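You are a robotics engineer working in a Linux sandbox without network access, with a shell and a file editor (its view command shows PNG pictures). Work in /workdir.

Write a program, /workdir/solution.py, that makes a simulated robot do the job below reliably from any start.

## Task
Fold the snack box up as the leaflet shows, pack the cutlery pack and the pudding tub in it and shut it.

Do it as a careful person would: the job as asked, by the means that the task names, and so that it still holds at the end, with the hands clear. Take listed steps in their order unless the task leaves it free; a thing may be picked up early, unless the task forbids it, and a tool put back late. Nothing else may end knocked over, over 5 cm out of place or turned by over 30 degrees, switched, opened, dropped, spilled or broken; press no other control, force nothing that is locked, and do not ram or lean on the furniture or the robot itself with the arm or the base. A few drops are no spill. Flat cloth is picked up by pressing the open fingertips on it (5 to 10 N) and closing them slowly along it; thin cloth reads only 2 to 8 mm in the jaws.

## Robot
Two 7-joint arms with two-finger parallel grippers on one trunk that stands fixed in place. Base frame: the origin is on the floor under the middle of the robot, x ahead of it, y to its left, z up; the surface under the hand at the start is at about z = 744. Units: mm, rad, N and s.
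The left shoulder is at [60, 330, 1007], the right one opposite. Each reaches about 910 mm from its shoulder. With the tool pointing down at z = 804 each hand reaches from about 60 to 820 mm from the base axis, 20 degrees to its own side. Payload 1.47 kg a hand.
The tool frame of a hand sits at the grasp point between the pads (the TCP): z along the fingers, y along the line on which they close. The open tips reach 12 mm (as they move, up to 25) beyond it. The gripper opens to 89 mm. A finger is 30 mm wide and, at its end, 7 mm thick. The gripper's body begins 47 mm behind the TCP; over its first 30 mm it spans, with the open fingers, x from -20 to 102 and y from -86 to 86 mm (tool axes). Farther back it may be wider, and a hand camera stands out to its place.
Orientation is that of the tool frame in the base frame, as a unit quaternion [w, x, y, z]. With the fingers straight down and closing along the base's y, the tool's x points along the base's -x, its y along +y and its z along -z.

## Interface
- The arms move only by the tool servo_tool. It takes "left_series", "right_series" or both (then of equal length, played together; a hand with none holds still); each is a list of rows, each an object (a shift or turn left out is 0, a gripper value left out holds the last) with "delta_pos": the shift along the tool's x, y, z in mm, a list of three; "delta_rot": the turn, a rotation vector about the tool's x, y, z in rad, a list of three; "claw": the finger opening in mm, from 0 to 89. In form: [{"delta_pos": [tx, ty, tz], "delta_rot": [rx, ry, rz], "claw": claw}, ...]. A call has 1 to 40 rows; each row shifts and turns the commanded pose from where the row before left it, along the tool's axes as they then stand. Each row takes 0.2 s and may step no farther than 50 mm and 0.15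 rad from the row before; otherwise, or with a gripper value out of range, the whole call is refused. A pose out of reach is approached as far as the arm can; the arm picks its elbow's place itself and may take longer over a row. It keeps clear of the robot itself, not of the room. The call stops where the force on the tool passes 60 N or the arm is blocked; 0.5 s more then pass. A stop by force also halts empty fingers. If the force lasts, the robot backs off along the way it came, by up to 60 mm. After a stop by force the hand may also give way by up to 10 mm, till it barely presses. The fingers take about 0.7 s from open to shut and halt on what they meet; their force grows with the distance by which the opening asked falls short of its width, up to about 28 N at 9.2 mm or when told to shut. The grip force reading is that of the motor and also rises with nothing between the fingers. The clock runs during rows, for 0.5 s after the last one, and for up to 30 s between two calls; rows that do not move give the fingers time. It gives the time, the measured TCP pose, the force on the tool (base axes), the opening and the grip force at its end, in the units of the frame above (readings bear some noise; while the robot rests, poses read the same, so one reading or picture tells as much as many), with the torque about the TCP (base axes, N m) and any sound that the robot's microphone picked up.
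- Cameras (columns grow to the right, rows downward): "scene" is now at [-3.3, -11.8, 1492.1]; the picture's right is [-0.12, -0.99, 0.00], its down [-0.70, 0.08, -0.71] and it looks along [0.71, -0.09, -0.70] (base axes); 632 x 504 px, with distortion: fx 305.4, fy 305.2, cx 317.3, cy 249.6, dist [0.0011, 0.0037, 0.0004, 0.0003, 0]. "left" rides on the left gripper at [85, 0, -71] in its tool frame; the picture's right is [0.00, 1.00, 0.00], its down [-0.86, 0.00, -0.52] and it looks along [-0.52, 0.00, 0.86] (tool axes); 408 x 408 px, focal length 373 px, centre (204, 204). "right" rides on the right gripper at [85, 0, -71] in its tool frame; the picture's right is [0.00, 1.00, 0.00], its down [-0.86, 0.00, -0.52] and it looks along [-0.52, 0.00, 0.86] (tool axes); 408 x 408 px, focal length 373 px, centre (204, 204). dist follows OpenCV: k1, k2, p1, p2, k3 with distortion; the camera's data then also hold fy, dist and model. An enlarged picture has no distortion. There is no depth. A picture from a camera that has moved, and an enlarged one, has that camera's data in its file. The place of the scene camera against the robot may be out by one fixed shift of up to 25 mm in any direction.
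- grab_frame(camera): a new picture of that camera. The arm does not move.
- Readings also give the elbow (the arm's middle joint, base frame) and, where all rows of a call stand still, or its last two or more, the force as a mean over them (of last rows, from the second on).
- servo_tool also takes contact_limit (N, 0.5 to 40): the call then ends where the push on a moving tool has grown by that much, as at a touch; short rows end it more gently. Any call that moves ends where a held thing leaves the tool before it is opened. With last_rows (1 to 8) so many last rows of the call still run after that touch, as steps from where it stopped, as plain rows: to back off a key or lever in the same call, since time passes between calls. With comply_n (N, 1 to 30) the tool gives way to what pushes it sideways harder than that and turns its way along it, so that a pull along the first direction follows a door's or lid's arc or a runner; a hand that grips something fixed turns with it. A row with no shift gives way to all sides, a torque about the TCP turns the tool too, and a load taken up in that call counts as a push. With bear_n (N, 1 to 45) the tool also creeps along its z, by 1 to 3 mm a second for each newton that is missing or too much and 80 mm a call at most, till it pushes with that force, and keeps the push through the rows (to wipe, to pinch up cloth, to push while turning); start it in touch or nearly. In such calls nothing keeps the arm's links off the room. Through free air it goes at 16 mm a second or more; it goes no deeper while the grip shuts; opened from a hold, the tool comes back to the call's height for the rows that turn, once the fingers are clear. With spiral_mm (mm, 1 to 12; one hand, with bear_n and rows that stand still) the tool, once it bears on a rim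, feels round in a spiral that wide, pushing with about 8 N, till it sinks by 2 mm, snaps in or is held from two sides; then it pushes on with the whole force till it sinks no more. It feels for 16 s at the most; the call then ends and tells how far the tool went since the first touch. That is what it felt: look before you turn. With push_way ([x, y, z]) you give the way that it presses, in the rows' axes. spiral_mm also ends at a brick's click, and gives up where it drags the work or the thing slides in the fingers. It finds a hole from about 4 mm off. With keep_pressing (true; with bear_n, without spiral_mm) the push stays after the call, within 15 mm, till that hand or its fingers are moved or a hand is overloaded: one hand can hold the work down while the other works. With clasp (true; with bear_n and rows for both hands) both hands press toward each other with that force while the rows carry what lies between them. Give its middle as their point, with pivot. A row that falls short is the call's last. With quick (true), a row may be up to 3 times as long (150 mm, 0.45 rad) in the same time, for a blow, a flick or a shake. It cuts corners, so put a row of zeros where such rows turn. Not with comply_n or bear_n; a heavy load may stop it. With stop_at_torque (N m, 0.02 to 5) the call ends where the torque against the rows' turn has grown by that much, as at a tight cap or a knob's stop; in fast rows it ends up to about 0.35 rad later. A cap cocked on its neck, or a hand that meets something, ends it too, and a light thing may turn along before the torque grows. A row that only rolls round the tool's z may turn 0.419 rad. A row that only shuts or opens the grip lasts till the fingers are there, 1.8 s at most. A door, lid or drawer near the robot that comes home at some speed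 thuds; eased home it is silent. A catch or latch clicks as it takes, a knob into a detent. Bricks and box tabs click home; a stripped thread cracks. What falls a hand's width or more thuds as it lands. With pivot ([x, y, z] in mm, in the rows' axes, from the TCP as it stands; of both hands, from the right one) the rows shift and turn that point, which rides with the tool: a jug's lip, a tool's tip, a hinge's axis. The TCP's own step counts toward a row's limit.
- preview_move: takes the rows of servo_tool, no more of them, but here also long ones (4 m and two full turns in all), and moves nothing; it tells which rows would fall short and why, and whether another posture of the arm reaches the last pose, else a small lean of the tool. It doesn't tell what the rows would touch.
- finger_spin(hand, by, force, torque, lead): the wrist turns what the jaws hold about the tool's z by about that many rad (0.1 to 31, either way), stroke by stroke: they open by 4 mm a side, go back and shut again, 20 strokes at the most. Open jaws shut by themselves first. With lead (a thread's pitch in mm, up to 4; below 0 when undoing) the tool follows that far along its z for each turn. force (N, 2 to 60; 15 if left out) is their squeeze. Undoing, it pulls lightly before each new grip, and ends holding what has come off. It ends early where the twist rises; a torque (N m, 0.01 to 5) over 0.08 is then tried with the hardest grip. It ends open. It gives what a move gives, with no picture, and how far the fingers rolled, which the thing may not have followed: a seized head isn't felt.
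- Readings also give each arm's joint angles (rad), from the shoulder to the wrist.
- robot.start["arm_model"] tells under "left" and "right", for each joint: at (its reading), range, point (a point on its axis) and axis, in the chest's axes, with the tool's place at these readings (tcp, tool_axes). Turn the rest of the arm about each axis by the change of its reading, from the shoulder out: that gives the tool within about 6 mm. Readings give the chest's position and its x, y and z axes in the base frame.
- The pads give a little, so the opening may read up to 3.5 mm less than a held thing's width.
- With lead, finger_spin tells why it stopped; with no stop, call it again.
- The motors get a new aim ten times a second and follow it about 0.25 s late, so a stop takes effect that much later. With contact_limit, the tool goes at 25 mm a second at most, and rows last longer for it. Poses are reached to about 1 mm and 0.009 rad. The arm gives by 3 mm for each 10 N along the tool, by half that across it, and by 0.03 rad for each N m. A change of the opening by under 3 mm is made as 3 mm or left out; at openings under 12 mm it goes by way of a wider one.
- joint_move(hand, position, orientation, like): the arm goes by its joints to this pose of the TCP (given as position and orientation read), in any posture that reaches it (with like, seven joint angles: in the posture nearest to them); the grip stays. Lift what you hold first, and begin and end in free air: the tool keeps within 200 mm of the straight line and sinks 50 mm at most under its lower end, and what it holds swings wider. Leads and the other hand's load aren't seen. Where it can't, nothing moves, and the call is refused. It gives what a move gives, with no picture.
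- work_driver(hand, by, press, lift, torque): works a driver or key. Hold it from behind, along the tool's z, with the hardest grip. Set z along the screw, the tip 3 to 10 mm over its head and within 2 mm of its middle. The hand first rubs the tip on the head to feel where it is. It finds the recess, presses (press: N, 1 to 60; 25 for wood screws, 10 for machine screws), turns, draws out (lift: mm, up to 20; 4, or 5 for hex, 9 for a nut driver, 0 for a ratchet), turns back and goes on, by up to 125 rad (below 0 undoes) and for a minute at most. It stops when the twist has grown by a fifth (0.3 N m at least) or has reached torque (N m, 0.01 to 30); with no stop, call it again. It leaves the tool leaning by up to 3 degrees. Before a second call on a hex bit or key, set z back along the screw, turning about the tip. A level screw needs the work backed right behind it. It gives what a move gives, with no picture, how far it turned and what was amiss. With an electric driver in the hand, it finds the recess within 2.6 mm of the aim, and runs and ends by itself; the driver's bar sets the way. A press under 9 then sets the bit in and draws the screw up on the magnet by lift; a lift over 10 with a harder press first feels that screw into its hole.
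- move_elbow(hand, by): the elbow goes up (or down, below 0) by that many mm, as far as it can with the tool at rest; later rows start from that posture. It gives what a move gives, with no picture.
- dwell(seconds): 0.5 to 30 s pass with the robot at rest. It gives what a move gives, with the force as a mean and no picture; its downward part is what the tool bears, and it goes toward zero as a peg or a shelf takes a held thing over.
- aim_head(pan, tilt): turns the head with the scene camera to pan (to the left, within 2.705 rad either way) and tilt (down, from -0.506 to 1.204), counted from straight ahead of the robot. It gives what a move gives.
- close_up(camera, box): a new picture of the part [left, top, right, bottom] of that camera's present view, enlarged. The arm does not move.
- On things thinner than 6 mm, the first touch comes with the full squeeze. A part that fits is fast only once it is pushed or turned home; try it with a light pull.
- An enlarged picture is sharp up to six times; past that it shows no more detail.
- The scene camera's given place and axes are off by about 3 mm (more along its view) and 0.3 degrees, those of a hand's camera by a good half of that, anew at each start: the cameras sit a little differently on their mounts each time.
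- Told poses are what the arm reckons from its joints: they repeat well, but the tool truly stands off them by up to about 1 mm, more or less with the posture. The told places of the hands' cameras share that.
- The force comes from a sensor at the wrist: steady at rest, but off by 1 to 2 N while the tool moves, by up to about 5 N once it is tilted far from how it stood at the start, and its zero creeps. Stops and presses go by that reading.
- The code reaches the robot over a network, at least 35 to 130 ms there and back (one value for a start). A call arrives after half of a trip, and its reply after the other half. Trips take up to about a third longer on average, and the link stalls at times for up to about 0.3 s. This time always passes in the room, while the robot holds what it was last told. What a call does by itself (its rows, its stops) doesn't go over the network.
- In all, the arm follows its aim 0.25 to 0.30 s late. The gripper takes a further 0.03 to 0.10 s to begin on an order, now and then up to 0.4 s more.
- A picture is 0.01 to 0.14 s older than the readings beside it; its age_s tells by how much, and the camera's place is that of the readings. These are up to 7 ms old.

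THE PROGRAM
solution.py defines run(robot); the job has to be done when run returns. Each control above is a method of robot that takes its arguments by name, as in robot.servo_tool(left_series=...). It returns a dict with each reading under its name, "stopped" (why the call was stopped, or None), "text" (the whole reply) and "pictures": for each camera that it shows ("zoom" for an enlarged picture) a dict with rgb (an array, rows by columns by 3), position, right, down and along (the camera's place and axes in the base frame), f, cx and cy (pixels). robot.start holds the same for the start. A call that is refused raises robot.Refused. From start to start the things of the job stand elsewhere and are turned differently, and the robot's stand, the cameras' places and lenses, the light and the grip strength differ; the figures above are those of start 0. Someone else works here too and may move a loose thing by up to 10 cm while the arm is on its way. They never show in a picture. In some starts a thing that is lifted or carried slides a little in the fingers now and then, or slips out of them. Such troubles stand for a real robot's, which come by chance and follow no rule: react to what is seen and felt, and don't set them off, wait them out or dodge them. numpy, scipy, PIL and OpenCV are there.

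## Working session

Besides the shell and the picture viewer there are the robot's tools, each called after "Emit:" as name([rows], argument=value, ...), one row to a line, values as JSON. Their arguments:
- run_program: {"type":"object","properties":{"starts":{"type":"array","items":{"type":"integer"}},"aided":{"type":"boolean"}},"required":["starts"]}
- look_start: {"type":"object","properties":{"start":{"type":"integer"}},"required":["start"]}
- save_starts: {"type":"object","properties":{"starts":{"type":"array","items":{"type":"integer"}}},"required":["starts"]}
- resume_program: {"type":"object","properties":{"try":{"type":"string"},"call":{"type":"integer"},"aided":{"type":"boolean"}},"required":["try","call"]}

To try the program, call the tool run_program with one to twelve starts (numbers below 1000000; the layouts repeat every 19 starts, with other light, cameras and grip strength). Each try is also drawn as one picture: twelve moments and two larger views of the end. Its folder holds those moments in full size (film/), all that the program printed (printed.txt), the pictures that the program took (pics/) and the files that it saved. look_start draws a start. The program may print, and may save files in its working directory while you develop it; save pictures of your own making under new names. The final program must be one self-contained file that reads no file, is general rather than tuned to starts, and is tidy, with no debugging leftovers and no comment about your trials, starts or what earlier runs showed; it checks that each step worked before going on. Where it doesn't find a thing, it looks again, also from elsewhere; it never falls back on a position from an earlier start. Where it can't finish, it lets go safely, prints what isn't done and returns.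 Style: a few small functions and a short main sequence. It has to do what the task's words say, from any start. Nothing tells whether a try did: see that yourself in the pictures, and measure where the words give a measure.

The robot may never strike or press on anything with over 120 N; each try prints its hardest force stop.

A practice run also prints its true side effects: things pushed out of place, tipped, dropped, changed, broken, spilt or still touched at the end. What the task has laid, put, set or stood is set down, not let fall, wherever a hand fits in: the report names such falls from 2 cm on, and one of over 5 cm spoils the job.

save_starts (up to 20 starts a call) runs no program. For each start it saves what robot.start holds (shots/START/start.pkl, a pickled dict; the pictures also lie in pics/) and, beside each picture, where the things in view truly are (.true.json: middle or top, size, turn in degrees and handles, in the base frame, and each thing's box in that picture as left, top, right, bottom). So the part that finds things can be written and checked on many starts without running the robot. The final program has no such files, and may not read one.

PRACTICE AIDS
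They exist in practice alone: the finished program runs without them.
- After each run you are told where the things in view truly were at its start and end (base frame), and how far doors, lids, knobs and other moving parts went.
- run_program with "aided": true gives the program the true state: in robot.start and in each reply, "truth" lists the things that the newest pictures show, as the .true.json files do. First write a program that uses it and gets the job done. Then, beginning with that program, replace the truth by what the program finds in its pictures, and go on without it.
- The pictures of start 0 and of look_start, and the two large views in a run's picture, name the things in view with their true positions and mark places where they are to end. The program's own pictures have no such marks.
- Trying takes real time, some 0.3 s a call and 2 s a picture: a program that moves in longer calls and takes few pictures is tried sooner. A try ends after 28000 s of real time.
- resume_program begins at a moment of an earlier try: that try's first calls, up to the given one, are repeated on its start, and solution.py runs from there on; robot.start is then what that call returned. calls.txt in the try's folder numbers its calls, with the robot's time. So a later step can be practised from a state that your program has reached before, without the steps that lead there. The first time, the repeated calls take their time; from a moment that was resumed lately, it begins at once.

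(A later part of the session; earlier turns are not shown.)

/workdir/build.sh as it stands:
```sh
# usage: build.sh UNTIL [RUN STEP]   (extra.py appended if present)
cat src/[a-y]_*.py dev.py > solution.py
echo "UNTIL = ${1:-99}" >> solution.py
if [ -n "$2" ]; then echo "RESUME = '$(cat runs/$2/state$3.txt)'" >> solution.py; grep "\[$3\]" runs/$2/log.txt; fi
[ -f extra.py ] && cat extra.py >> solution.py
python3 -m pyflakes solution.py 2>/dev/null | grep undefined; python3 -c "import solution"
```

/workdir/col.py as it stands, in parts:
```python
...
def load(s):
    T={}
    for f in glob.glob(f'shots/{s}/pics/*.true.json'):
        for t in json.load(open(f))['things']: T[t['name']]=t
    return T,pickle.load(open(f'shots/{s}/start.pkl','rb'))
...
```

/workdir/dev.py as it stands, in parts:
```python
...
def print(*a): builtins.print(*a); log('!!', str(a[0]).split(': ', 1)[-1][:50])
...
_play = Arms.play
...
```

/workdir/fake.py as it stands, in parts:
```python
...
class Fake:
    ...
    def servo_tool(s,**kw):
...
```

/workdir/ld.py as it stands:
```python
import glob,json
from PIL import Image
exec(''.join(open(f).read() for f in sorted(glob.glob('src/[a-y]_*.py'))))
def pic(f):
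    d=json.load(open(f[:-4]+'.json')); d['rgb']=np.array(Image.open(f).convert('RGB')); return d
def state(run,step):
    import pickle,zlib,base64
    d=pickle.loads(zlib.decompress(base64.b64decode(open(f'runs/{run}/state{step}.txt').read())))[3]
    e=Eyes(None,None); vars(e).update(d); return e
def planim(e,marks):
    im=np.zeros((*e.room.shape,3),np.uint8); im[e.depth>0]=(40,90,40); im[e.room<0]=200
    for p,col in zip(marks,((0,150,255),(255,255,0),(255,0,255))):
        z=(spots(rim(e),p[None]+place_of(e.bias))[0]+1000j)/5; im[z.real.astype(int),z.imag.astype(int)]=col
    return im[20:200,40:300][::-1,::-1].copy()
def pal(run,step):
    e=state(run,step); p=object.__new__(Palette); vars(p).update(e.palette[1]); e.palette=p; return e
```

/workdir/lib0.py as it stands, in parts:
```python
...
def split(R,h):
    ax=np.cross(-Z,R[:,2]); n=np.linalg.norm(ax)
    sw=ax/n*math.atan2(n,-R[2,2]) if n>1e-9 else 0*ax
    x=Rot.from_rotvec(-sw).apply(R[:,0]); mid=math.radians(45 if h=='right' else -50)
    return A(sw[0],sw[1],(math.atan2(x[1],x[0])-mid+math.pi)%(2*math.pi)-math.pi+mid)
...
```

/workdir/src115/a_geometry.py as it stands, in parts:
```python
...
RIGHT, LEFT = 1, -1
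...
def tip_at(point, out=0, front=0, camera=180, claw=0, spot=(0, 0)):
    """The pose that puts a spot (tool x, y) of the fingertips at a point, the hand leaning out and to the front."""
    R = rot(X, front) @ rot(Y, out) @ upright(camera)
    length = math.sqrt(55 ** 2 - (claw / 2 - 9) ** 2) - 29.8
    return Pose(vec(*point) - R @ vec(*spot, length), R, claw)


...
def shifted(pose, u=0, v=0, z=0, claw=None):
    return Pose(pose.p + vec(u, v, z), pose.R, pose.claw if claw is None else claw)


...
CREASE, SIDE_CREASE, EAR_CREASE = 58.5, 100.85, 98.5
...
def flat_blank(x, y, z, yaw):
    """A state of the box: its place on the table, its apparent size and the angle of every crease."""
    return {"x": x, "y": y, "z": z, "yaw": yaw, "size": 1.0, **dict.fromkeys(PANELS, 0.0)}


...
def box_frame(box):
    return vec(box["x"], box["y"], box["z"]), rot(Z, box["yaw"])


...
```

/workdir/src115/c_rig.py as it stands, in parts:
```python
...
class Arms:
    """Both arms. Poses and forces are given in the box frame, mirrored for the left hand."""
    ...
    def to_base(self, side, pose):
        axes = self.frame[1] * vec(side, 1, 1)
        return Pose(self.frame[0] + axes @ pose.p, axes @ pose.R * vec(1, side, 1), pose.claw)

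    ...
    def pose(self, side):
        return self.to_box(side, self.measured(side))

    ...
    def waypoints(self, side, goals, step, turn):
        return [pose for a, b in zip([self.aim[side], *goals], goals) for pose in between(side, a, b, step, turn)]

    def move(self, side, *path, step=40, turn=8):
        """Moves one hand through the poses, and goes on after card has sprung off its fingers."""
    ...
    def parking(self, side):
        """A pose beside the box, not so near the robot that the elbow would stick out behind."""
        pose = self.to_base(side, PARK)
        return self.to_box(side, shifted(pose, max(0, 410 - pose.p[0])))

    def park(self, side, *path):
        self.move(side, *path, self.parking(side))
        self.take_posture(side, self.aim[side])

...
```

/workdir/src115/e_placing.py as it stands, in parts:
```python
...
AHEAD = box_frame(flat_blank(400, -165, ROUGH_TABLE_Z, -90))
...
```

```bash
cd /workdir && sed -n 15,40p runs/115_start13/calls.txt | tr '\n' ';'; echo; sed -n 1,22p runs/115_start12/calls.txt | tr '\n' ';'; echo; cat seg.sh; sh seg.sh 115_start0 3 7; sh seg.sh 115_start6 3 5; sh seg.sh 115_start16 4 7
```

```text
15 32.3 s grab_frame;16 35.8 s joint_move;17 35.9 s close_up;18 36.9 s joint_move;19 37.7 s joint_move;20 37.8 s close_up;21 38.0 s grab_frame;22 41.7 s joint_move;23 43.5 s servo_tool;24 44.7 s servo_tool;25 45.7 s servo_tool;26 46.7 s servo_tool;27 47.5 s servo_tool;28 48.2 s servo_tool;29 49.8 s servo_tool;30 52.0 s servo_tool;31 52.8 s servo_tool;32 55.0 s servo_tool;33 57.6 s servo_tool;34 58.6 s joint_move;35 60.2 s servo_tool;36 61.1 s joint_move;37 61.2 s close_up;38 62.8 s joint_move;39 63.9 s joint_move;40 64.0 s close_up;
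1 3.7 s joint_move;2 7.7 s joint_move;3 9.1 s aim_head;4 9.3 s grab_frame;5 9.8 s grab_frame;6 14.4 s servo_tool;7 18.9 s servo_tool;8 20.5 s servo_tool;9 21.9 s servo_tool;10 23.9 s servo_tool;11 24.9 s servo_tool;12 27.2 s servo_tool;13 30.0 s servo_tool;14 31.3 s joint_move;15 33.0 s servo_tool;16 33.9 s joint_move;17 34.0 s close_up;18 37.6 s servo_tool;19 42.0 s servo_tool;20 44.3 s servo_tool;21 46.6 s joint_move;22 46.7 s grab_frame;
# seg.sh RUN_START from to
awk "/\[$2\]/{p=1} /\[$3\]/{p=0} p" runs/$1/log.txt | cut -c1-${W:-130} | sed -E 's/ [LR][fb]e=(0\/-[0-9]|90\/9[0-9])//g'
#17 t=36 [3] raise the front wall
  box 568 -162 -94.7 err 1.1 -0.3 -0.1 z0.8
  route to [ 514. -175. -100.] 16 [ 70. 131.] 0
  box 504 -132 -111.7 err 0.8 0.4 -0.1 z0.8
  route to [ 514. -175. -100.] 16 [131.  70.] 0
  box 512 -166 -103.8 err 1.1 -0.0 -0.0 z0.8
  stop#83 fold_front_wall+13 stopped in row 4 (right hand): the held thing left the tool; the commanded pose is now the
  box 513 -166 -103.8 err 0.0 0.9 -0.2 z0.8 front=90/8800
#88 t=160 [4] slide the blank within easy reach
  route to [ 538. -235.  -95.] 21 [-70. -70.] 0
  box 538 -236 -95.1 err 0.5 0.4 -0.1 z-0.200
  bias {'x': 4.9, 'y': -1.4, 'yaw': 0.2, 'z': 23.1}
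#113 t=203 [5] break the back crease
  box 540 -236 -94.8 err -8.1 0.3 0.2 z-29.2 front=84/7100
#131 t=241 [6] raise the back wall
  box 537 -235 -95.0 err -0.3 -0.1 -0.1 z0.8 front=84/75 back=68/67 Rw=0/70
  stop#155 fold_back_wall+18 stopped in row 5 (left hand): the held thing left the tool; the commanded pose is now the 
  box 536 -235 -95.1 err -0.3 0.0 -0.2 z0.8 back=860 Rw=0/40
#17 t=37 [3] raise the front wall
  box 428 -80 -77.2 err -0.1 -0.2 0.1 z-0.2
  route to [346. -85. -90.] 24 [ 70. 131.] 15
  box 332 -68 -96.9 err -0.7 -0.2 -0.1 z-0.2
  short#56 fold_front_wall+9 [ 78. -43.  38.] [ 77. -86.  61.] [ 0.9  0.   0.4  2.7  1.7 -0.2 -0.5] [  74.  277. 1300.] [-1. -1.  
!! the left hand fell short.
  box 381 -74 -88.1 err -1.0 -0.6 0.5 z-0.2
  box 381 -74 -88.1 err -1.1 -0.7 0.3 z-0.2 front=0/38
  route to [346. -85. -90.] 11 [ 70. 131.] 9
  box 327 -64 -98.5 err -1.7 -0.3 0.1 z-0.2 front=0/38
  stop#107 fold_front_wall+13 stopped in row 4 (right hand): the held thing left the tool; the commanded pose is now the
  box 326 -65 -98.4 err -3.1 -1.0 0.1 z-0.2 front=9022
#112 t=218 [4] slide the blank within easy reach
  route to [ 442. -175. -100.] 42 [131. 131.] 9
  box 440 -174 -99.6 err -1.8 -1.0 0.4 z-0.211
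  box 442 -173 -99.8 err -0.5 0.1 0.2 z-0.211
  bias {'x': 6.0, 'y': -4.7, 'yaw': 0.0, 'z': 9.9}
#69 t=138 [4] slide the blank within easy reach
  route to [ 550. -250.  -95.] 23 [ 70. 131.] 0
  box 551 -250 -95.2 err 1.8 -0.6 -0.1 z2.2
  bias {'x': -2.2, 'y': 1.7, 'yaw': -0.1, 'z': 14.2}
#94 t=184 [5] break the back crease
  box 554 -249 -96.1 err -7.2 1.0 -0.4 z-27.8 front=84/71
#114 t=224 [6] raise the back wall
  box 553 -251 -96.2 err 2.8 -0.9 -0.1 z2.2 front=84/73 back=61/58
  short#130 fold_back_wall+9 [141. 156. 179.] [191. 126. 189.] [-0.7  1.4  0.7  0.4  0.4  2.  -1.3] [ 310. -490. 1031.] [ 0. -0. -
!! the right hand fell short.
  short#132 attempt+10 [253. 139. 217.] [193. 125. 189.] [-0.7  1.3  0.7  0.4  0.4  2.  -1.3] [ 308. -492. 1034.] [-0.  0. -1.] t:
  box 547 -242 -96.0 err 2.5 -0.2 -0.0 z2.2 back=61 Rw=0/23
  box 548 -244 -96.3 err 2.7 -0.7 -0.4 z2.2 front=84/73 back=60/58
  short#149 fold_back_wall+9 [141. 159. 177.] [190. 133. 186.] [-0.7  1.4  0.7  0.4  0.4  2.  -1.3] [ 314. -485. 1022.] [-0.  0. -
!! the right hand fell short.
  short#151 attempt+10 [254. 146. 213.] [192. 132. 187.] [-0.7  1.4  0.7  0.4  0.4  2.  -1.3] [ 312. -488. 1026.] [-0.  0. -1.] t:
  box 542 -235 -96.1 err 2.5 -0.6 -0.2 z2.2 back=60 Rw=0/23
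  box 544 -236 -95.9 err 2.9 -0.4 -0.2 z2.2 front=84/73 back=60/57
  stop#176 fold_back_wall+18 stopped in row 5 (left hand): the held thing left the tool; the commanded pose is now the 
  box 548 -236 -95.3 err 2.4 -1.1 -0.2 z2.2 back=84 Rw=0/11
```

```bash
cd /workdir && for d in runs/115_* runs/098_* runs/096_* runs/081_*; do echo "== $d $(awk '/\[3\]/{p=1} /\[4\]/{p=0} p' $d/log.txt | grep -A1 'route to' | sed -E 's/err.*//; s/route to//; s/ +/ /g' | grep -v '^--' | tr '\n' ' ')"; done; cat t15.py
```

```text
== runs/115_start0  [ 514. -175. -100.] 16 [ 70. 131.] 0  box 504 -132 -111.7   [ 514. -175. -100.] 16 [131. 70.] 0  box 512 -166 -103.8  
== runs/115_start11  [ 322. -370. -115.] 55 [ 70. 131.] 0  box 320 -370 -112.9  
== runs/115_start12  [ 502. -175. -100.] 70 [131. -70.] 0  box 534 -172 -109.9   [ 502. -175. -100.] 13 [70. 70.] 0  box 503 -175 -99.4  
== runs/115_start13  [ 418. -280. -100.] 65 [131. 70.] 0 !! it found no way there; nothing moved.  [ 418. -280. -100.] 65 [131. 70.] 0 !! it found no way there; nothing moved.  [ 418. -280. -100.] 65 [131. 70.] 0 !! it found no way there; nothing moved. 
== runs/115_start15  [ 550. -160. -80.] 26 [70. 70.] 0  box 550 -156 -80.0  
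== runs/115_start16  [ 544. -310. -75.] 35 [ 70. 131.] 14  box 541 -314 -74.3  
== runs/115_start17  [ 520. -250. -100.] 31 [ 70. -70.] 0  box 600 -257 -125.1   [ 520. -250. -100.] 29 [70. 70.] 0  box 524 -242 -97.4  
== runs/115_start18  [ 490. -190. -105.] 19 [70. 70.] 5  box 449 -140 -126.2   [ 490. -190. -105.] 30 [131. 131.] 1  box 491 -190 -104.6  
== runs/115_start28  [ 340. -160. -90.] 52 [ 70. 131.] 0  box 341 -158 -89.6  
== runs/115_start6  [346. -85. -90.] 24 [ 70. 131.] 15  box 332 -68 -96.9   [346. -85. -90.] 11 [ 70. 131.] 9  box 327 -64 -98.5  
== runs/115_start8  [ 514. -175. -90.] 34 [131. 70.] 0  box 500 -163 -94.1  
== runs/098_start19 
== runs/098_start20 
== runs/098_start22 
== runs/098_start23 
== runs/098_start28 
== runs/098_start29 
== runs/098_start31 
== runs/098_start34 
== runs/098_start36 
== runs/098_start37 
== runs/096_start12 
== runs/096_start13 
== runs/096_start14 
== runs/096_start15 
== runs/096_start16 
== runs/096_start17 
== runs/096_start18 
== runs/081_start11 
== runs/081_start2 
== runs/081_start5 
== runs/081_start6 
== runs/081_start7 
== runs/081_start8 
from ld import *
seen=set(); ims=[]
for d in sorted(glob.glob('runs/0[789]?_*'))[::-1]:
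    s=int(d.split('start')[1])%19
    if s in seen: continue
    try: e=state(d.split('/')[1],2); assert 'z' in e.bias
    except Exception as x: continue
    seen.add(s); g=best_place(e,at_edge); r=route(e,g)
    print(s,d[5:],place_of(e.box).round(),g,choose_notches(e,r)[:,1],edge_strain(g[None]).round(),jut(e,g[None]).round())
    if s in (9,17,18): ims.append(planim(e,[place_of(e.box),g]))
Image.fromarray(np.hstack(ims)).resize((1170,270)).save('m.png')
```

View /workdir/runs/115_start0/film.png

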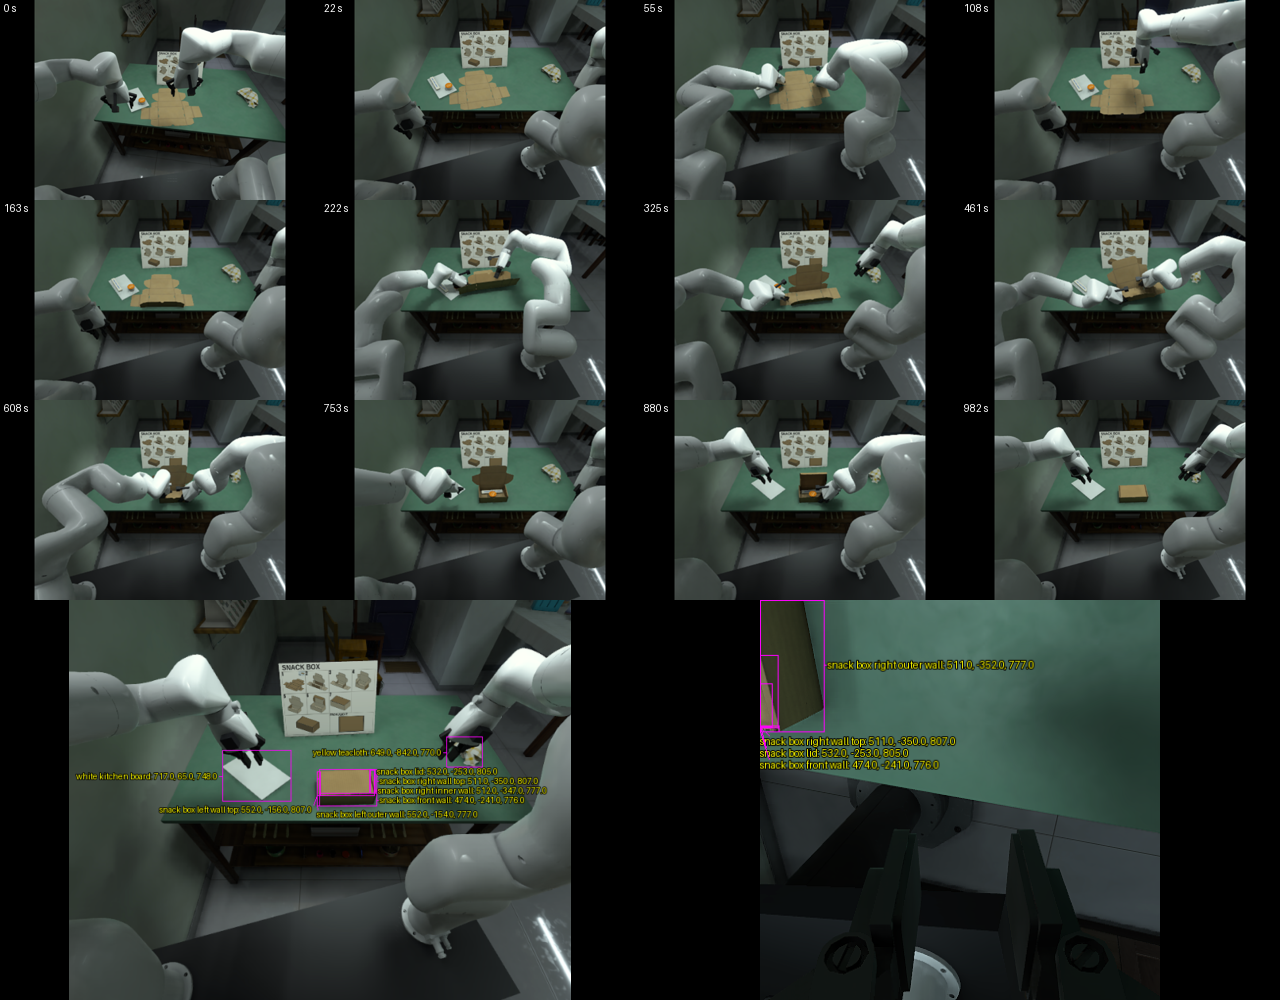

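```bash
cd /workdir && ls runs/115_start0/pics/*zoom.png | head -8; ls runs/115_start18/pics/*zoom.png | head -8;  ls runs/115_start6/pics/*zoom.png | head -9; cat mont.py; cat ld.py
```

```text
runs/115_start0/pics/020_zoom.png
runs/115_start0/pics/024_zoom.png
runs/115_start0/pics/050_zoom.png
runs/115_start0/pics/051_zoom.png
runs/115_start0/pics/076_zoom.png
runs/115_start0/pics/077_zoom.png
runs/115_start0/pics/084_zoom.png
runs/115_start0/pics/108_zoom.png
runs/115_start18/pics/020_zoom.png
runs/115_start18/pics/024_zoom.png
runs/115_start18/pics/049_zoom.png
runs/115_start18/pics/050_zoom.png
runs/115_start18/pics/071_zoom.png
runs/115_start18/pics/078_zoom.png
runs/115_start18/pics/102_zoom.png
runs/115_start18/pics/106_zoom.png
runs/115_start6/pics/020_zoom.png
runs/115_start6/pics/024_zoom.png
runs/115_start6/pics/049_zoom.png
runs/115_start6/pics/050_zoom.png
runs/115_start6/pics/057_zoom.png
runs/115_start6/pics/081_zoom.png
runs/115_start6/pics/082_zoom.png
runs/115_start6/pics/085_zoom.png
runs/115_start6/pics/105_zoom.png
import sys,glob
from PIL import Image, ImageDraw
def mont(files,out,cols=3,w=None):
    ims=[Image.open(f).convert('RGB') for f in files]
    if w: ims=[i.resize((w,int(i.height*w/i.width))) for i in ims]
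    W=max(i.width for i in ims);H=max(i.height for i in ims)
    M=Image.new('RGB',(W*min(cols,len(ims)),H*((len(ims)+cols-1)//cols)))
    for k,i in enumerate(ims):
        ImageDraw.Draw(i).text((2,2),files[k].split('/')[-1],fill=(255,255,0))
        M.paste(i,(W*(k%cols),H*(k//cols)))
    M.save(out)
if __name__=='__main__':
    mont(sys.argv[3:],'m.png',int(sys.argv[1]),int(sys.argv[2]) or None)
import glob,json
from PIL import Image
exec(''.join(open(f).read() for f in sorted(glob.glob('src/[a-y]_*.py'))))
def pic(f):
    d=json.load(open(f[:-4]+'.json')); d['rgb']=np.array(Image.open(f).convert('RGB')); return d
def state(run,step):
    import pickle,zlib,base64
    d=pickle.loads(zlib.decompress(base64.b64decode(open(f'runs/{run}/state{step}.txt').read())))[3]
    e=Eyes(None,None); vars(e).update(d); return e
def planim(e,marks):
    im=np.zeros((*e.room.shape,3),np.uint8); im[e.depth>0]=(40,90,40); im[e.room<0]=200
    for p,col in zip(marks,((0,150,255),(255,255,0),(255,0,255))):
        z=(spots(rim(e),p[None]+place_of(e.bias))[0]+1000j)/5; im[z.real.astype(int),z.imag.astype(int)]=col
    return im[20:200,40:300][::-1,::-1].copy()
def pal(run,step):
    e=state(run,step); p=object.__new__(Palette); vars(p).update(e.palette[1]); e.palette=p; return e
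```

```bash
cd /workdir && python3 mont.py 4 350 runs/115_start0/pics/{024,050,077,108}_zoom.png runs/115_start18/pics/{024,049,078,106}_zoom.png runs/115_start6/pics/{024,049,057,085}_zoom.png
```

```text
(no output)
```

View /workdir/m.png

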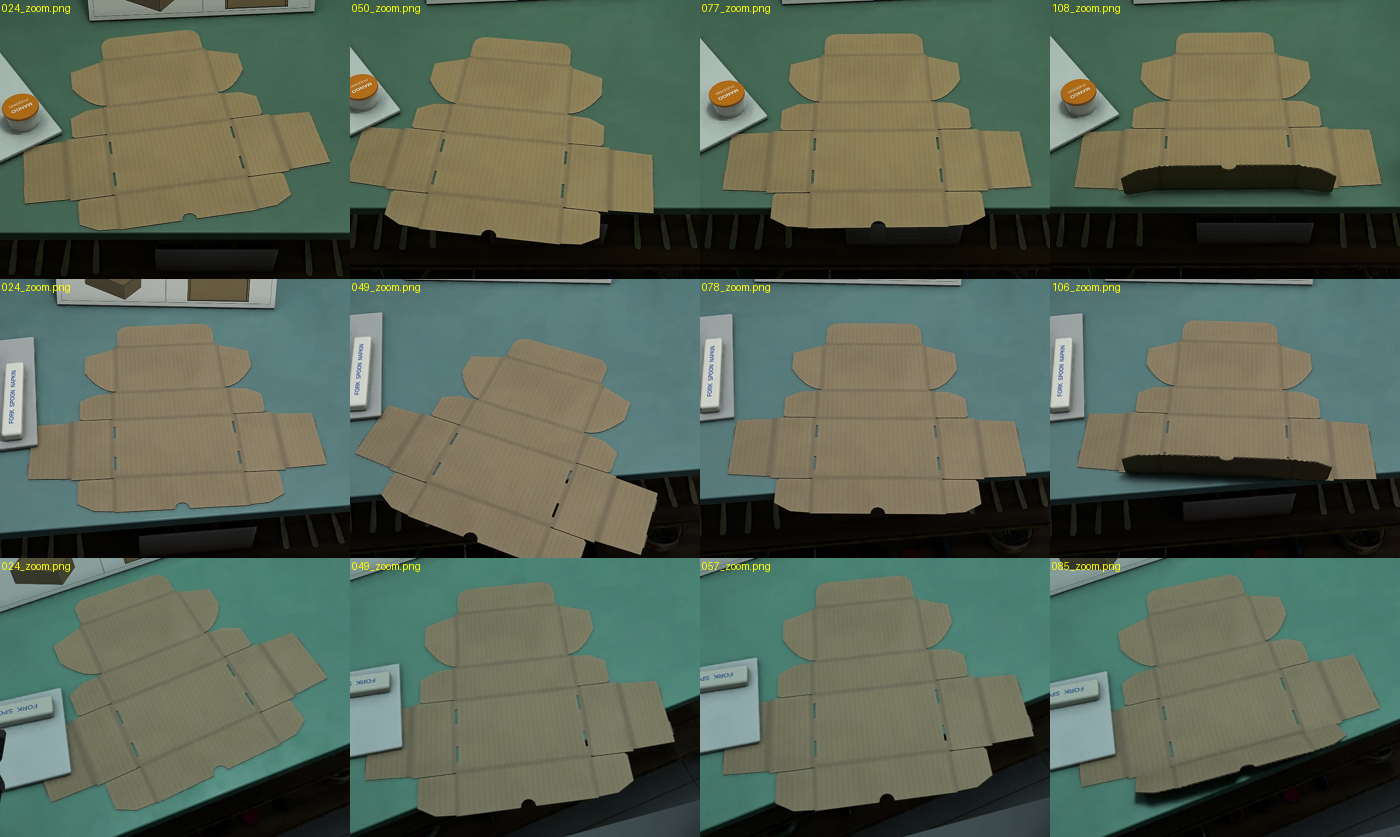

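```bash
cd /workdir && for d in runs/098_* runs/096_* runs/081_* runs/07[5-9]_*; do o=$(awk '/\[2\]/{p=1} /\[3\]/{p=0} p' $d/log.txt | grep -A1 'route to' | sed -E 's/err.*//; s/route to//; s/ +/ /g' | grep -v '^--' | tr '\n' ' '); [ -n "$o" ] && echo "${d#runs/} $o"; done | cut -c1-190
```

```text
098_start19  [ 508. -130. -110.] 22 [ 70. -70.] 2  box 506 -132 -110.9  
098_start20  [ 394. -175. -95.] 25 [70. 70.] 0  box 395 -174 -95.2  
098_start22  [ 460. -175. -100.] 27 [70. 70.] 0  box 460 -176 -100.0  
098_start23  [ 454. -175. -100.] 19 [70. 70.] 0  box 454 -173 -99.1  
098_start28  [ 340. -160. -90.] 52 [70. 70.] 0  box 314 -166 -81.0   [ 340. -160. -90.] 11 [70. 70.] 0  box 318 -166 -82.5  
098_start29  [ 394. -175. -100.] 27 [70. 70.] 0  box 398 -176 -101.7  
098_start31  [ 508. -175. -100.] 69 [ 70. -70.] 0  box 513 -176 -102.4  
098_start34  [ 550. -160. -80.] 26 [70. 70.] 0  box 553 -162 -78.5  
098_start36  [ 526. -250. -100.] 30 [ 70. -70.] 0  box 610 -250 -127.9   [ 526. -250. -100.] 32 [ 70. -70.] 4  box 570 -246 -112.5   [ 526. -250. -100.] 16 [70. 70.] 0  box 525 -247 -99.2  
098_start37  [ 496. -175. -105.] 18 [70. 70.] 5  box 452 -132 -125.2   [ 496. -175. -105.] 26 [ 70. -70.] 2  box 487 -173 -108.0  
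096_start12  [ 502. -175. -100.] 70 [ 70. -70.] 0  box 512 -174 -102.4  
096_start13  [ 424. -265. -100.] 65 [ 70. -70.] 0  box 430 -264 -106.4   [ 424. -265. -100.] 6 [70. 70.] 0  box 416 -262 -103.4  
096_start14  [ 490. -160. -85.] 33 [70. 70.] 0  box 488 -166 -83.5  
096_start15  [ 550. -160. -80.] 26 [70. 70.] 0  box 550 -154 -80.6  
096_start16  [ 544. -295. -75.] 36 [70. 70.] 14  box 534 -304 -71.1  
096_start17  [ 520. -250. -100.] 31 [ 70. -70.] 0  box 605 -261 -127.6   [ 520. -250. -100.] 32 [ 70. -70.] 0  box 580 -257 -119.0   [ 520. -250. -100.] 22 [70. 70.] 0  box 522 -254 -98.7  
096_start18  [ 490. -175. -105.] 20 [70. 70.] 5  box 449 -128 -125.2   [ 490. -175. -105.] 27 [ 70. -70.] 3  box 493 -178 -107.6  
081_start11  [ 322. -370. -115.] 55 [70. 70.] 0  box 304 -368 -108.1   [ 322. -370. -115.] 8 [70. 70.] 0  box 303 -368 -108.1  
081_start2  [ 454. -160. -95.] 28 [70. 70.] 0  box 456 -160 -95.8  
081_start5  [ 538. -265. -100.] 30 [ 70. -70.] 0  box 551 -259 -103.8   [ 538. -265. -100.] 6 [70. 70.] 0  box 539 -264 -98.4  
081_start6  [346. -70. -90.] 25 [ 70. -70.] 15  box 356 -73 -94.3   [346. -70. -90.] 6 [ 70. -70.] 9  box 346 -67 -90.8  
081_start7  [ 478. -235. -95.] 26 [70. 70.] 24  box 478 -248 -95.3  
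081_start8  [ 514. -175. -90.] 34 [70. 70.] 0  box 474 -146 -105.4   [ 514. -175. -90.] 22 [ 70. -70.] 0  box 497 -178 -92.7  
076_start1  [ 400. -175. -95.] 24 [70. 70.] 0  box 399 -172 -93.4  
076_start11  [ 322. -370. -115.] 55 [70. 70.] 0  box 302 -368 -107.7  
076_start2  [ 448. -160. -95.] 28 [70. 70.] 0  box 452 -160 -95.8  
076_start6  [346. -85. -90.] 25 [ 70. -70.] 15  box 352 -81 -91.9  
076_start7  [ 478. -235. -95.] 26 [70. 70.] 22  box 480 -245 -95.8  
076_start9  [ 352. -190. -85.] 48 [70. 70.] 0  box 352 -191 -83.5  
```

```bash
cd /workdir && python3 - <<'E'
import pickle,numpy as np
d=pickle.load(open('shots/0/start.pkl','rb'))
m=d['arm_model']['right']
for j in (m['joints'] if isinstance(m,dict) and 'joints' in m else m): print(j)
E
sed -n 126,133p runs/115_start16/calls.txt; cat att.py; cat fake.py | head -40; cat kin.py | head -30
```

```text
at
range
point
axis
slides
tcp
tool_axes
126 252.2 s servo_tool
127 256.9 s servo_tool
128 257.7 s joint_move
129 257.8 s close_up
130 261.8 s servo_tool
131 262.8 s servo_tool
132 263.7 s servo_tool
133 265.7 s servo_tool
def attempt(arms, eyes, name, step, *details):
    try: globals()[step.__name__](arms, eyes, *details); return True
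    except Setback as s: print(s)
import glob,sys
exec(''.join(open(f).read() for f in sorted(glob.glob('src/[a-y]_*.py'))))
A=vec; exec(open('kin.py').read().split('def err6')[0])
def err6(p,R,g): return np.r_[(g[0]-p)/300,cv2.Rodrigues(g[1]@R.T)[0][:,0]]
def segd(a,b,c,d):
    t=np.linspace(0,1,6)[:,None]; return np.linalg.norm((a+(b-a)*t)[:,None]-(c+(d-c)*t),axis=2).min()
class Fake:
    class Refused(Exception): pass
    def __init__(s):
        s.q={k:A(.3,.2,0,2,0,.9,0) for k in SIDES}; s.c={k:fk(k,s.q[k])[:2] for k in SIDES}; s.w={k:80 for k in SIDES}; s.bad={}; s.start=s.r()
    def r(s):
        o={'stopped':None,'heard':'click'}
        for k in SIDES:
            h=NAME[k]; o[h+'_position']=s.c[k][0]; o[h+'_orientation']=np.roll(Rotation.from_matrix(s.c[k][1]).as_quat(),1); o[h+'_gripper_width']=max(2,s.w[k]); o[h+'_wrist_force']=(0,0,0)
        return o
    def flag(s,k,what,v):
        if v<=0: return
        f=sys._getframe()
        while f.f_code.co_name in vars(Arms) or f.f_code.co_name in vars(Fake): f=f.f_back
        key=f'{NAME[k][0]}:{f.f_code.co_name}+{f.f_lineno-f.f_code.co_firstlineno}:{what}'; s.bad[key]=max(s.bad.get(key,0),round(v))
    def track(s,k,g,n):
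        q=s.q[k]
        for i in range(n):
            p,R,J,pts=fk(k,q); e=err6(p,R,g)
            if np.abs(e).max()<1e-3: break
            dq=J.T@np.linalg.solve(J@J.T+3e-4*np.eye(6),e); lock=((q<=LO)&(dq<0))|((q>=HI)&(dq>0))
            if lock.any(): J=J*~lock; dq=J.T@np.linalg.solve(J@J.T+3e-4*np.eye(6),e)
            q=np.clip(q+dq*min(1,.3/np.abs(dq).max()),LO,HI)
        s.q[k]=q; s.c[k]=g; s.flag(k,'err',np.linalg.norm(e)*300 if np.linalg.norm(e)>.008 else 0)
        return pts
    def servo_tool(s,**kw):
        for k in SIDES:
            o=fk(-k,s.q[-k])[3]
            for r in kw.get(NAME[k]+'_series',[]):
                assert np.linalg.norm(r['delta_pos'])<=50 and np.linalg.norm(r['delta_rot'])<=.15 and 0<=r['claw']<=89,r
                p,R=s.c[k]; pts=s.track(k,(p+R@r['delta_pos'],R@cv2.Rodrigues(A(*r['delta_rot']))[0]),6); s.w[k]=r['claw']
                for j in np.flatnonzero((s.q[k]<LO+.03)|(s.q[k]>HI-.03)): s.flag(k,'J%d'%(j+1),1)
                s.flag(k,'near',150-np.linalg.norm((pts[5]-SHOULDER[k])[:2])); s.flag(k,'x',170-min(pts[5][0],pts[6][0])); s.flag(k,'low',830-min(pts[5][2],pts[3][2]))
                if len([x for x in kw if 'series' in x])==1: s.flag(k,'arms',120-min(segd(pts[3],pts[5],o[3],o[5]),segd(pts[5],pts[6],o[5],o[6])))
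        return s.r()
JP=A((60,0,0),(60,0,0),(60,0,293),(112.5,0,293),(35,0,635.5),(35,0,635.5),(-40.9,0,732.5),(-40.9,0,882.3))
LO=A(-3.054,-2.025,-3.054,-.052,-3.054,-1.658,-3.054); HI=A(3.054,2.059,3.054,3.159,3.054,3.107,3.054)
def fk(s,q):
    R=np.eye(3); p=JP[0]+A(0,-330*s,1007); pts=[]; axes=[]
    for i in range(7):
        c,n=math.cos(q[i]),math.sin(q[i]); pts.append(p)
        if i%2: axes.append(R[:,1]); R=R@A((c,0,n),(0,1,0),(-n,0,c))
        else: axes.append(s*R[:,2]); R=R@A((c,-s*n,0),(s*n,c,0),(0,0,1))
        p=p+R@(JP[i+1]-JP[i])
    axes=np.array(axes); pts=np.array(pts)
    return p,R*A(-1,-1,1),np.vstack([np.cross(axes,p-pts).T/300,axes.T]),pts
def err6(p,R,g):
    return np.r_[(g[0]-p)/300,Rot.from_matrix(g[1]@R.T).as_rotvec()]
def ik(s,g):
    d=g[0]-247*g[1][:,2]-A(60,-330*s,0); az=math.atan2(d[1],d[0]); h='right' if s>0 else 'left'
    q=A(s*az,.5,0,1.9,0,.75,s*(az-split(g[1],h)[2])); q0=q.copy()
    for i in range(80):
        p,R,J,_=fk(s,q); e=err6(p,R,g); Ji=J.T@np.linalg.inv(J@J.T+1e-3*np.eye(6))
        pull=A(q0[0]-q[0],0,-q[2],0,-q[4],0,0)*(.15 if i<70 else 0)
        dq=Ji@e+pull-Ji@J@pull; q=np.clip(q+dq*min(1,.25/np.abs(dq).max()),LO,HI)
    return q,np.linalg.norm(e)*300
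def repose(b,s,pose):
    g=W(b,s,pose); q,e=ik(s,g); x,y,z,w=Rot.from_matrix(g[1]).as_quat()
    r=b.note(b.r.joint_move(hand=HAND[s],position=g[0].tolist(),orientation=[w,x,y,z],like=q.tolist())); b.cmd[HAND[s]]=g[:2]
    print('repose',q.round(2),round(e,1),r[HAND[s]+'_joint angles'],r['stopped'])
```

```bash
cd /workdir && cat > extra.py <<'E'
def run(robot):
    rows=[{"delta_pos":[-40,0,0]}]*12+[{"delta_pos":[0,-30,0]}]*2+[{"delta_pos":[40,0,0]}]*12
    r=robot.servo_tool(right_series=rows); builtins.print(robot.start['right_position'],r['stopped'],r['right_position'],r['t'],[l[:300] for l in r['text'].split('\n') if not l.startswith(('left_','right_','chest','head'))], list(r))
E
sh build.sh; sh seg.sh 115_start28 6 7; sed -n 126,131p runs/115_start28/calls.txt
```

```text
#108 t=223 [6] raise the back wall
  box 426 -174 -100.0 err -0.2 -0.5 -0.0 z0.4 front=84/72 back=62/61
  short#129 fold_back_wall+17 [283.  34. 224.] [283.  60. 226.] [ 0.7 -0.2 -1.1  2.1  0.   1.3 -0.2] [  58. -392. 1298.] [1. 0. 0.
!! the right hand fell short.
  box 428 -174 -99.7 err 0.7 -1.1 -0.0 z0.4 back=83
  box 427 -174 -99.7 err -0.1 -1.0 0.0 z0.4 front=84/72 back=83/83
  stop#155 fold_back_wall+18 stopped in row 4 (left hand): the held thing left the tool; the commanded pose is now the 
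  box 428 -174 -99.6 err -0.3 -1.1 0.1 z0.4 back=83
126 289.2 s dwell
127 293.7 s servo_tool
128 296.1 s servo_tool
129 300.9 s servo_tool
130 302.0 s servo_tool
131 304.2 s servo_tool
```

Emit:
resume_program(try="115_start13", call=0)

```text
refused: call: 1 to 73 in that try
```

Emit:
resume_program(try="115_start13", call=6)

```text
start 13: the program ran to its end; ended at 15 s after 1 calls; force stops 1, the hardest at 69 N; side effects: snack box is still touched; snack box right side is still touched; picture: runs/116_start13/film.png
truly, at the start (base frame, mm): snack box middle [571.0, -302.0, 734.0], turned -168.0 degrees; cutlery pack middle [478.0, 179.0, 750.0], turned -108.0 degrees; snack box inside top [572.0, -306.0, 735.0], turned -168.0 degrees; pudding tub middle [518.0, 48.0, 759.0], turned 164.0 degrees; white kitchen board middle [507.0, 134.0, 737.0], turned 164.0 degrees; snack box right inner wall middle [377.0, -342.0, 734.0], turned to -0.0 degrees (shut 90.0, open 0.0); snack box right wall top middle [409.0, -335.0, 734.0], turned to -0.0 degrees (shut 90.0, open 0.0); snack box right front ear middle [432.0, -241.0, 734.0], turned to -0.0 degrees (shut 90.0, open 0.0); snack box right outer wall middle [442.0, -329.0, 734.0], turned to -0.0 degrees (shut 90.0, open 0.0); snack box right back ear middle [467.0, -413.0, 734.0], turned to 0.0 degrees (shut 90.0, open 0.0); snack box front wall middle [553.0, -215.0, 734.0], turned to 0.0 degrees (shut 90.0, open 0.0); snack box right lid wing middle [494.0, -501.0, 734.0], turned to 0.0 degrees (shut 90.0, open 0.0); snack box back wall middle [589.0, -390.0, 734.0], turned to -0.0 degrees (shut 90.0, open 0.0)
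truly, at the end (base frame, mm): snack box middle [557.0, -303.0, 734.0], turned -167.0 degrees; cutlery pack middle [478.0, 179.0, 750.0], turned -108.0 degrees; snack box inside top [557.0, -307.0, 735.0], turned -167.0 degrees; pudding tub middle [518.0, 48.0, 759.0], turned 164.0 degrees; snack box right outer wall middle [428.0, -332.0, 734.0], turned to -0.0 degrees (shut 90.0, open 0.0); snack box right wall top middle [395.0, -339.0, 735.0], turned to 0.2 degrees (shut 90.0, open 0.0); snack box right front ear middle [416.0, -244.0, 735.0], turned to 0.8 degrees (shut 90.0, open 0.0); snack box right inner wall middle [363.0, -346.0, 735.0], turned to 0.0 degrees (shut 90.0, open 0.0); snack box right back ear middle [455.0, -416.0, 735.0], turned to 0.8 degrees (shut 90.0, open 0.0); snack box front wall middle [537.0, -216.0, 735.0], turned to 0.1 degrees (shut 90.0, open 0.0); snack box back wall middle [576.0, -390.0, 735.0], turned to 0.0 degrees (shut 90.0, open 0.0); snack box lid middle [596.0, -476.0, 734.0], turned to -0.0 degrees (shut 90.0, open 0.0); snack box left outer wall middle [685.0, -274.0, 735.0], turned to 0.0 degrees (shut 90.0, open 0.0); snack box left front ear middle [658.0, -189.0, 735.0], turned to 0.0 degrees (shut 90.0, open 0.0); snack box left back ear middle [697.0, -361.0, 735.0], turned to 0.0 degrees (shut 90.0, open 0.0); snack box left wall top middle [718.0, -266.0, 735.0], turned to 0.1 degrees (shut 90.0, open 0.0)
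truly, parts that move: snack box right inner wall turns from 90 (shut) to 0 (open) degrees: -0 at the start, -0 to -0 on the way, 0 at the end; snack box right wall top turns from 90 (shut) to 0 (open) degrees: -0 at the start, -0 to 0.2 on the way, 0.2 at the end; snack box right front ear turns from 90 (shut) to 0 (open) degrees: -0 at the start, -0 to 0.8 on the way, 0.8 at the end; snack box right outer wall turns from 90 (shut) to 0 (open) degrees: -0 at the start, -0 to -0 on the way, -0 at the end; snack box right back ear turns from 90 (shut) to 0 (open) degrees: 0 at the start, 0 to 0.8 on the way, 0.8 at the end; snack box front wall turns from 90 (shut) to 0 (open) degrees: 0 at the start, 0 to 0.1 on the way, 0.1 at the end; snack box right lid wing turns from 90 (shut) to 0 (open) degrees: 0 at the start, 0 to 0.7 on the way, 0.7 at the end; snack box back wall turns from 90 (shut) to 0 (open) degrees: -0 at the start, -0 to -0 on the way, 0 at the end
[580.0, -305.9, 799.2] stopped in row 6 (right hand): the force on the tool passed its limit at 69 N (the readings are from after the stop); the commanded pose is now the measured one [458.1, -314.8, 763.2] 14.9 ['t: 14.9', "right joints allow a turn about the tool's z of: [1.92, -5.934]", 'stops so far: 1, the hardest at 69 N', 'stopped in row 6 (right hand): the force on the tool passed its limit at 69 N (the readings are from after the stop); the commanded pose is now the measured one'] ['stopped', 'text', 't', 'left_position', 'left_orientation', 'left_wrist_force', 'left_ft_torque', 'left_gripper_width', 'left_grasp_force', 'left_joint angles', 'left_elbow', 'right_position', 'right_orientation', 'right_wrist_force', 'right_ft_torque', 'right_gripper_width', 'right_grasp_force', 'right_joint angles', 'right_elbow',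 "right joints allow a turn about the tool's z of", 'chest position', 'chest axes', 'head pan, tilt', 'stops so far', 'stopped in row 6 (right hand)', 'pictures']
```

```bash
cd /workdir && cat > extra.py <<'E'
def run(robot):
    a=Arms(robot,AHEAD); a.frame=box_frame(flat_blank(575,-254,800,-99))
    a.move(RIGHT,shifted(a.pose(RIGHT),z=150)); a.park(RIGHT)
    s=tip_at((85,CREASE+60,147),60,-12,claw=64,spot=(-15,32))
    for path in ([shifted(s,u=110,z=50),shifted(s,u=40,z=25)],[a.parking(RIGHT)],[shifted(s,u=110,v=70,z=50),shifted(s,u=40,z=25)]):
        g=a.waypoints(RIGHT,[a.to_base(RIGHT,p) for p in path],40,8); o=_play(a,{RIGHT:g}); r=a.readings
        builtins.print(len(g),o,path[-1].p.round(),a.pose(RIGHT).p.round(),[l[:300] for l in r['text'].split('\n') if not l.startswith(('left','right','chest','head','stops'))])
E
sh build.sh
```

```text
(no output)
```

Emit:
resume_program(try="115_start13", call=6)

```text
start 13: the program ran to its end; ended at 31 s after 6 calls; force stops 0; side effects: none; picture: runs/117_start13/film.png
truly, at the start (base frame, mm): snack box middle [571.0, -302.0, 734.0], turned -168.0 degrees; cutlery pack middle [478.0, 179.0, 750.0], turned -108.0 degrees; snack box inside top [572.0, -306.0, 735.0], turned -168.0 degrees; pudding tub middle [518.0, 48.0, 759.0], turned 164.0 degrees; white kitchen board middle [507.0, 134.0, 737.0], turned 164.0 degrees; snack box right inner wall middle [377.0, -342.0, 734.0], turned to -0.0 degrees (shut 90.0, open 0.0); snack box right wall top middle [409.0, -335.0, 734.0], turned to -0.0 degrees (shut 90.0, open 0.0); snack box right front ear middle [432.0, -241.0, 734.0], turned to -0.0 degrees (shut 90.0, open 0.0); snack box right outer wall middle [442.0,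 -329.0, 734.0], turned to -0.0 degrees (shut 90.0, open 0.0); snack box right back ear middle [467.0, -413.0, 734.0], turned to 0.0 degrees (shut 90.0, open 0.0); snack box front wall middle [553.0, -215.0, 734.0], turned to 0.0 degrees (shut 90.0, open 0.0); snack box right lid wing middle [494.0, -501.0, 734.0], turned to 0.0 degrees (shut 90.0, open 0.0); snack box back wall middle [589.0, -390.0, 734.0], turned to -0.0 degrees (shut 90.0, open 0.0)
truly, at the end (base frame, mm): snack box middle [571.0, -302.0, 734.0], turned -168.0 degrees; cutlery pack middle [478.0, 179.0, 750.0], turned -108.0 degrees; snack box inside top [572.0, -306.0, 735.0], turned -168.0 degrees; pudding tub middle [518.0, 48.0, 759.0], turned 164.0 degrees; white kitchen board middle [507.0, 134.0, 737.0], turned 164.0 degrees; snack box lid middle [607.0, -477.0, 734.0], turned to 0.0 degrees (shut 90.0, open 0.0); snack box left lid wing middle [721.0, -455.0, 734.0], turned to 0.0 degrees (shut 90.0, open 0.0); snack box tuck flap middle [624.0, -560.0, 734.0], turned to -0.0 degrees (shut 90.0, open 0.0); snack box back wall middle [589.0, -390.0, 734.0], turned to -0.0 degrees (shut 90.0, open 0.0); snack box left back ear middle [711.0, -363.0, 734.0], turned to 0.0 degrees (shut 90.0, open 0.0); snack box right lid wing middle [494.0, -501.0, 734.0], turned to 0.0 degrees (shut 90.0, open 0.0); snack box right back ear middle [467.0, -413.0, 734.0], turned to 0.0 degrees (shut 90.0, open 0.0); snack box left outer wall middle [701.0, -276.0, 734.0], turned to -0.0 degrees (shut 90.0, open 0.0); snack box left wall top middle [733.0, -269.0, 734.0], turned to 0.0 degrees (shut 90.0, open 0.0); leaflet middle [938.0, -326.0, 866.0], turned -101.0 degrees; snack box left inner wall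 middle [765.0, -263.0, 734.0], turned to 0.0 degrees (shut 90.0, open 0.0)
truly, parts that move: snack box right inner wall turns from 90 (shut) to 0 (open) degrees: -0 at the start, -0 to -0 on the way, -0 at the end; snack box right wall top turns from 90 (shut) to 0 (open) degrees: -0 at the start, -0 to -0 on the way, -0 at the end; snack box right front ear turns from 90 (shut) to 0 (open) degrees: -0 at the start, -0 to -0 on the way, -0 at the end; snack box right outer wall turns from 90 (shut) to 0 (open) degrees: -0 at the start, -0 to -0 on the way, -0 at the end; snack box right back ear turns from 90 (shut) to 0 (open) degrees: 0 at the start, 0 to 0 on the way, 0 at the end; snack box front wall turns from 90 (shut) to 0 (open) degrees: 0 at the start, 0 to 0 on the way, 0 at the end; snack box right lid wing turns from 90 (shut) to 0 (open) degrees: 0 at the start, 0 to 0 on the way, 0 at the end; snack box back wall turns from 90 (shut) to 0 (open) degrees: -0 at the start, -0 to -0 on the way, -0 at the end
19 None [135.  92. 201.] [134.  92. 201.] ['t: 22.8']
17 None [296. -40. 224.] [296. -39. 224.] ['t: 27.0']
20 the right hand fell short [135.  92. 201.] [222. 123. 227.] ['t: 31.1']
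```

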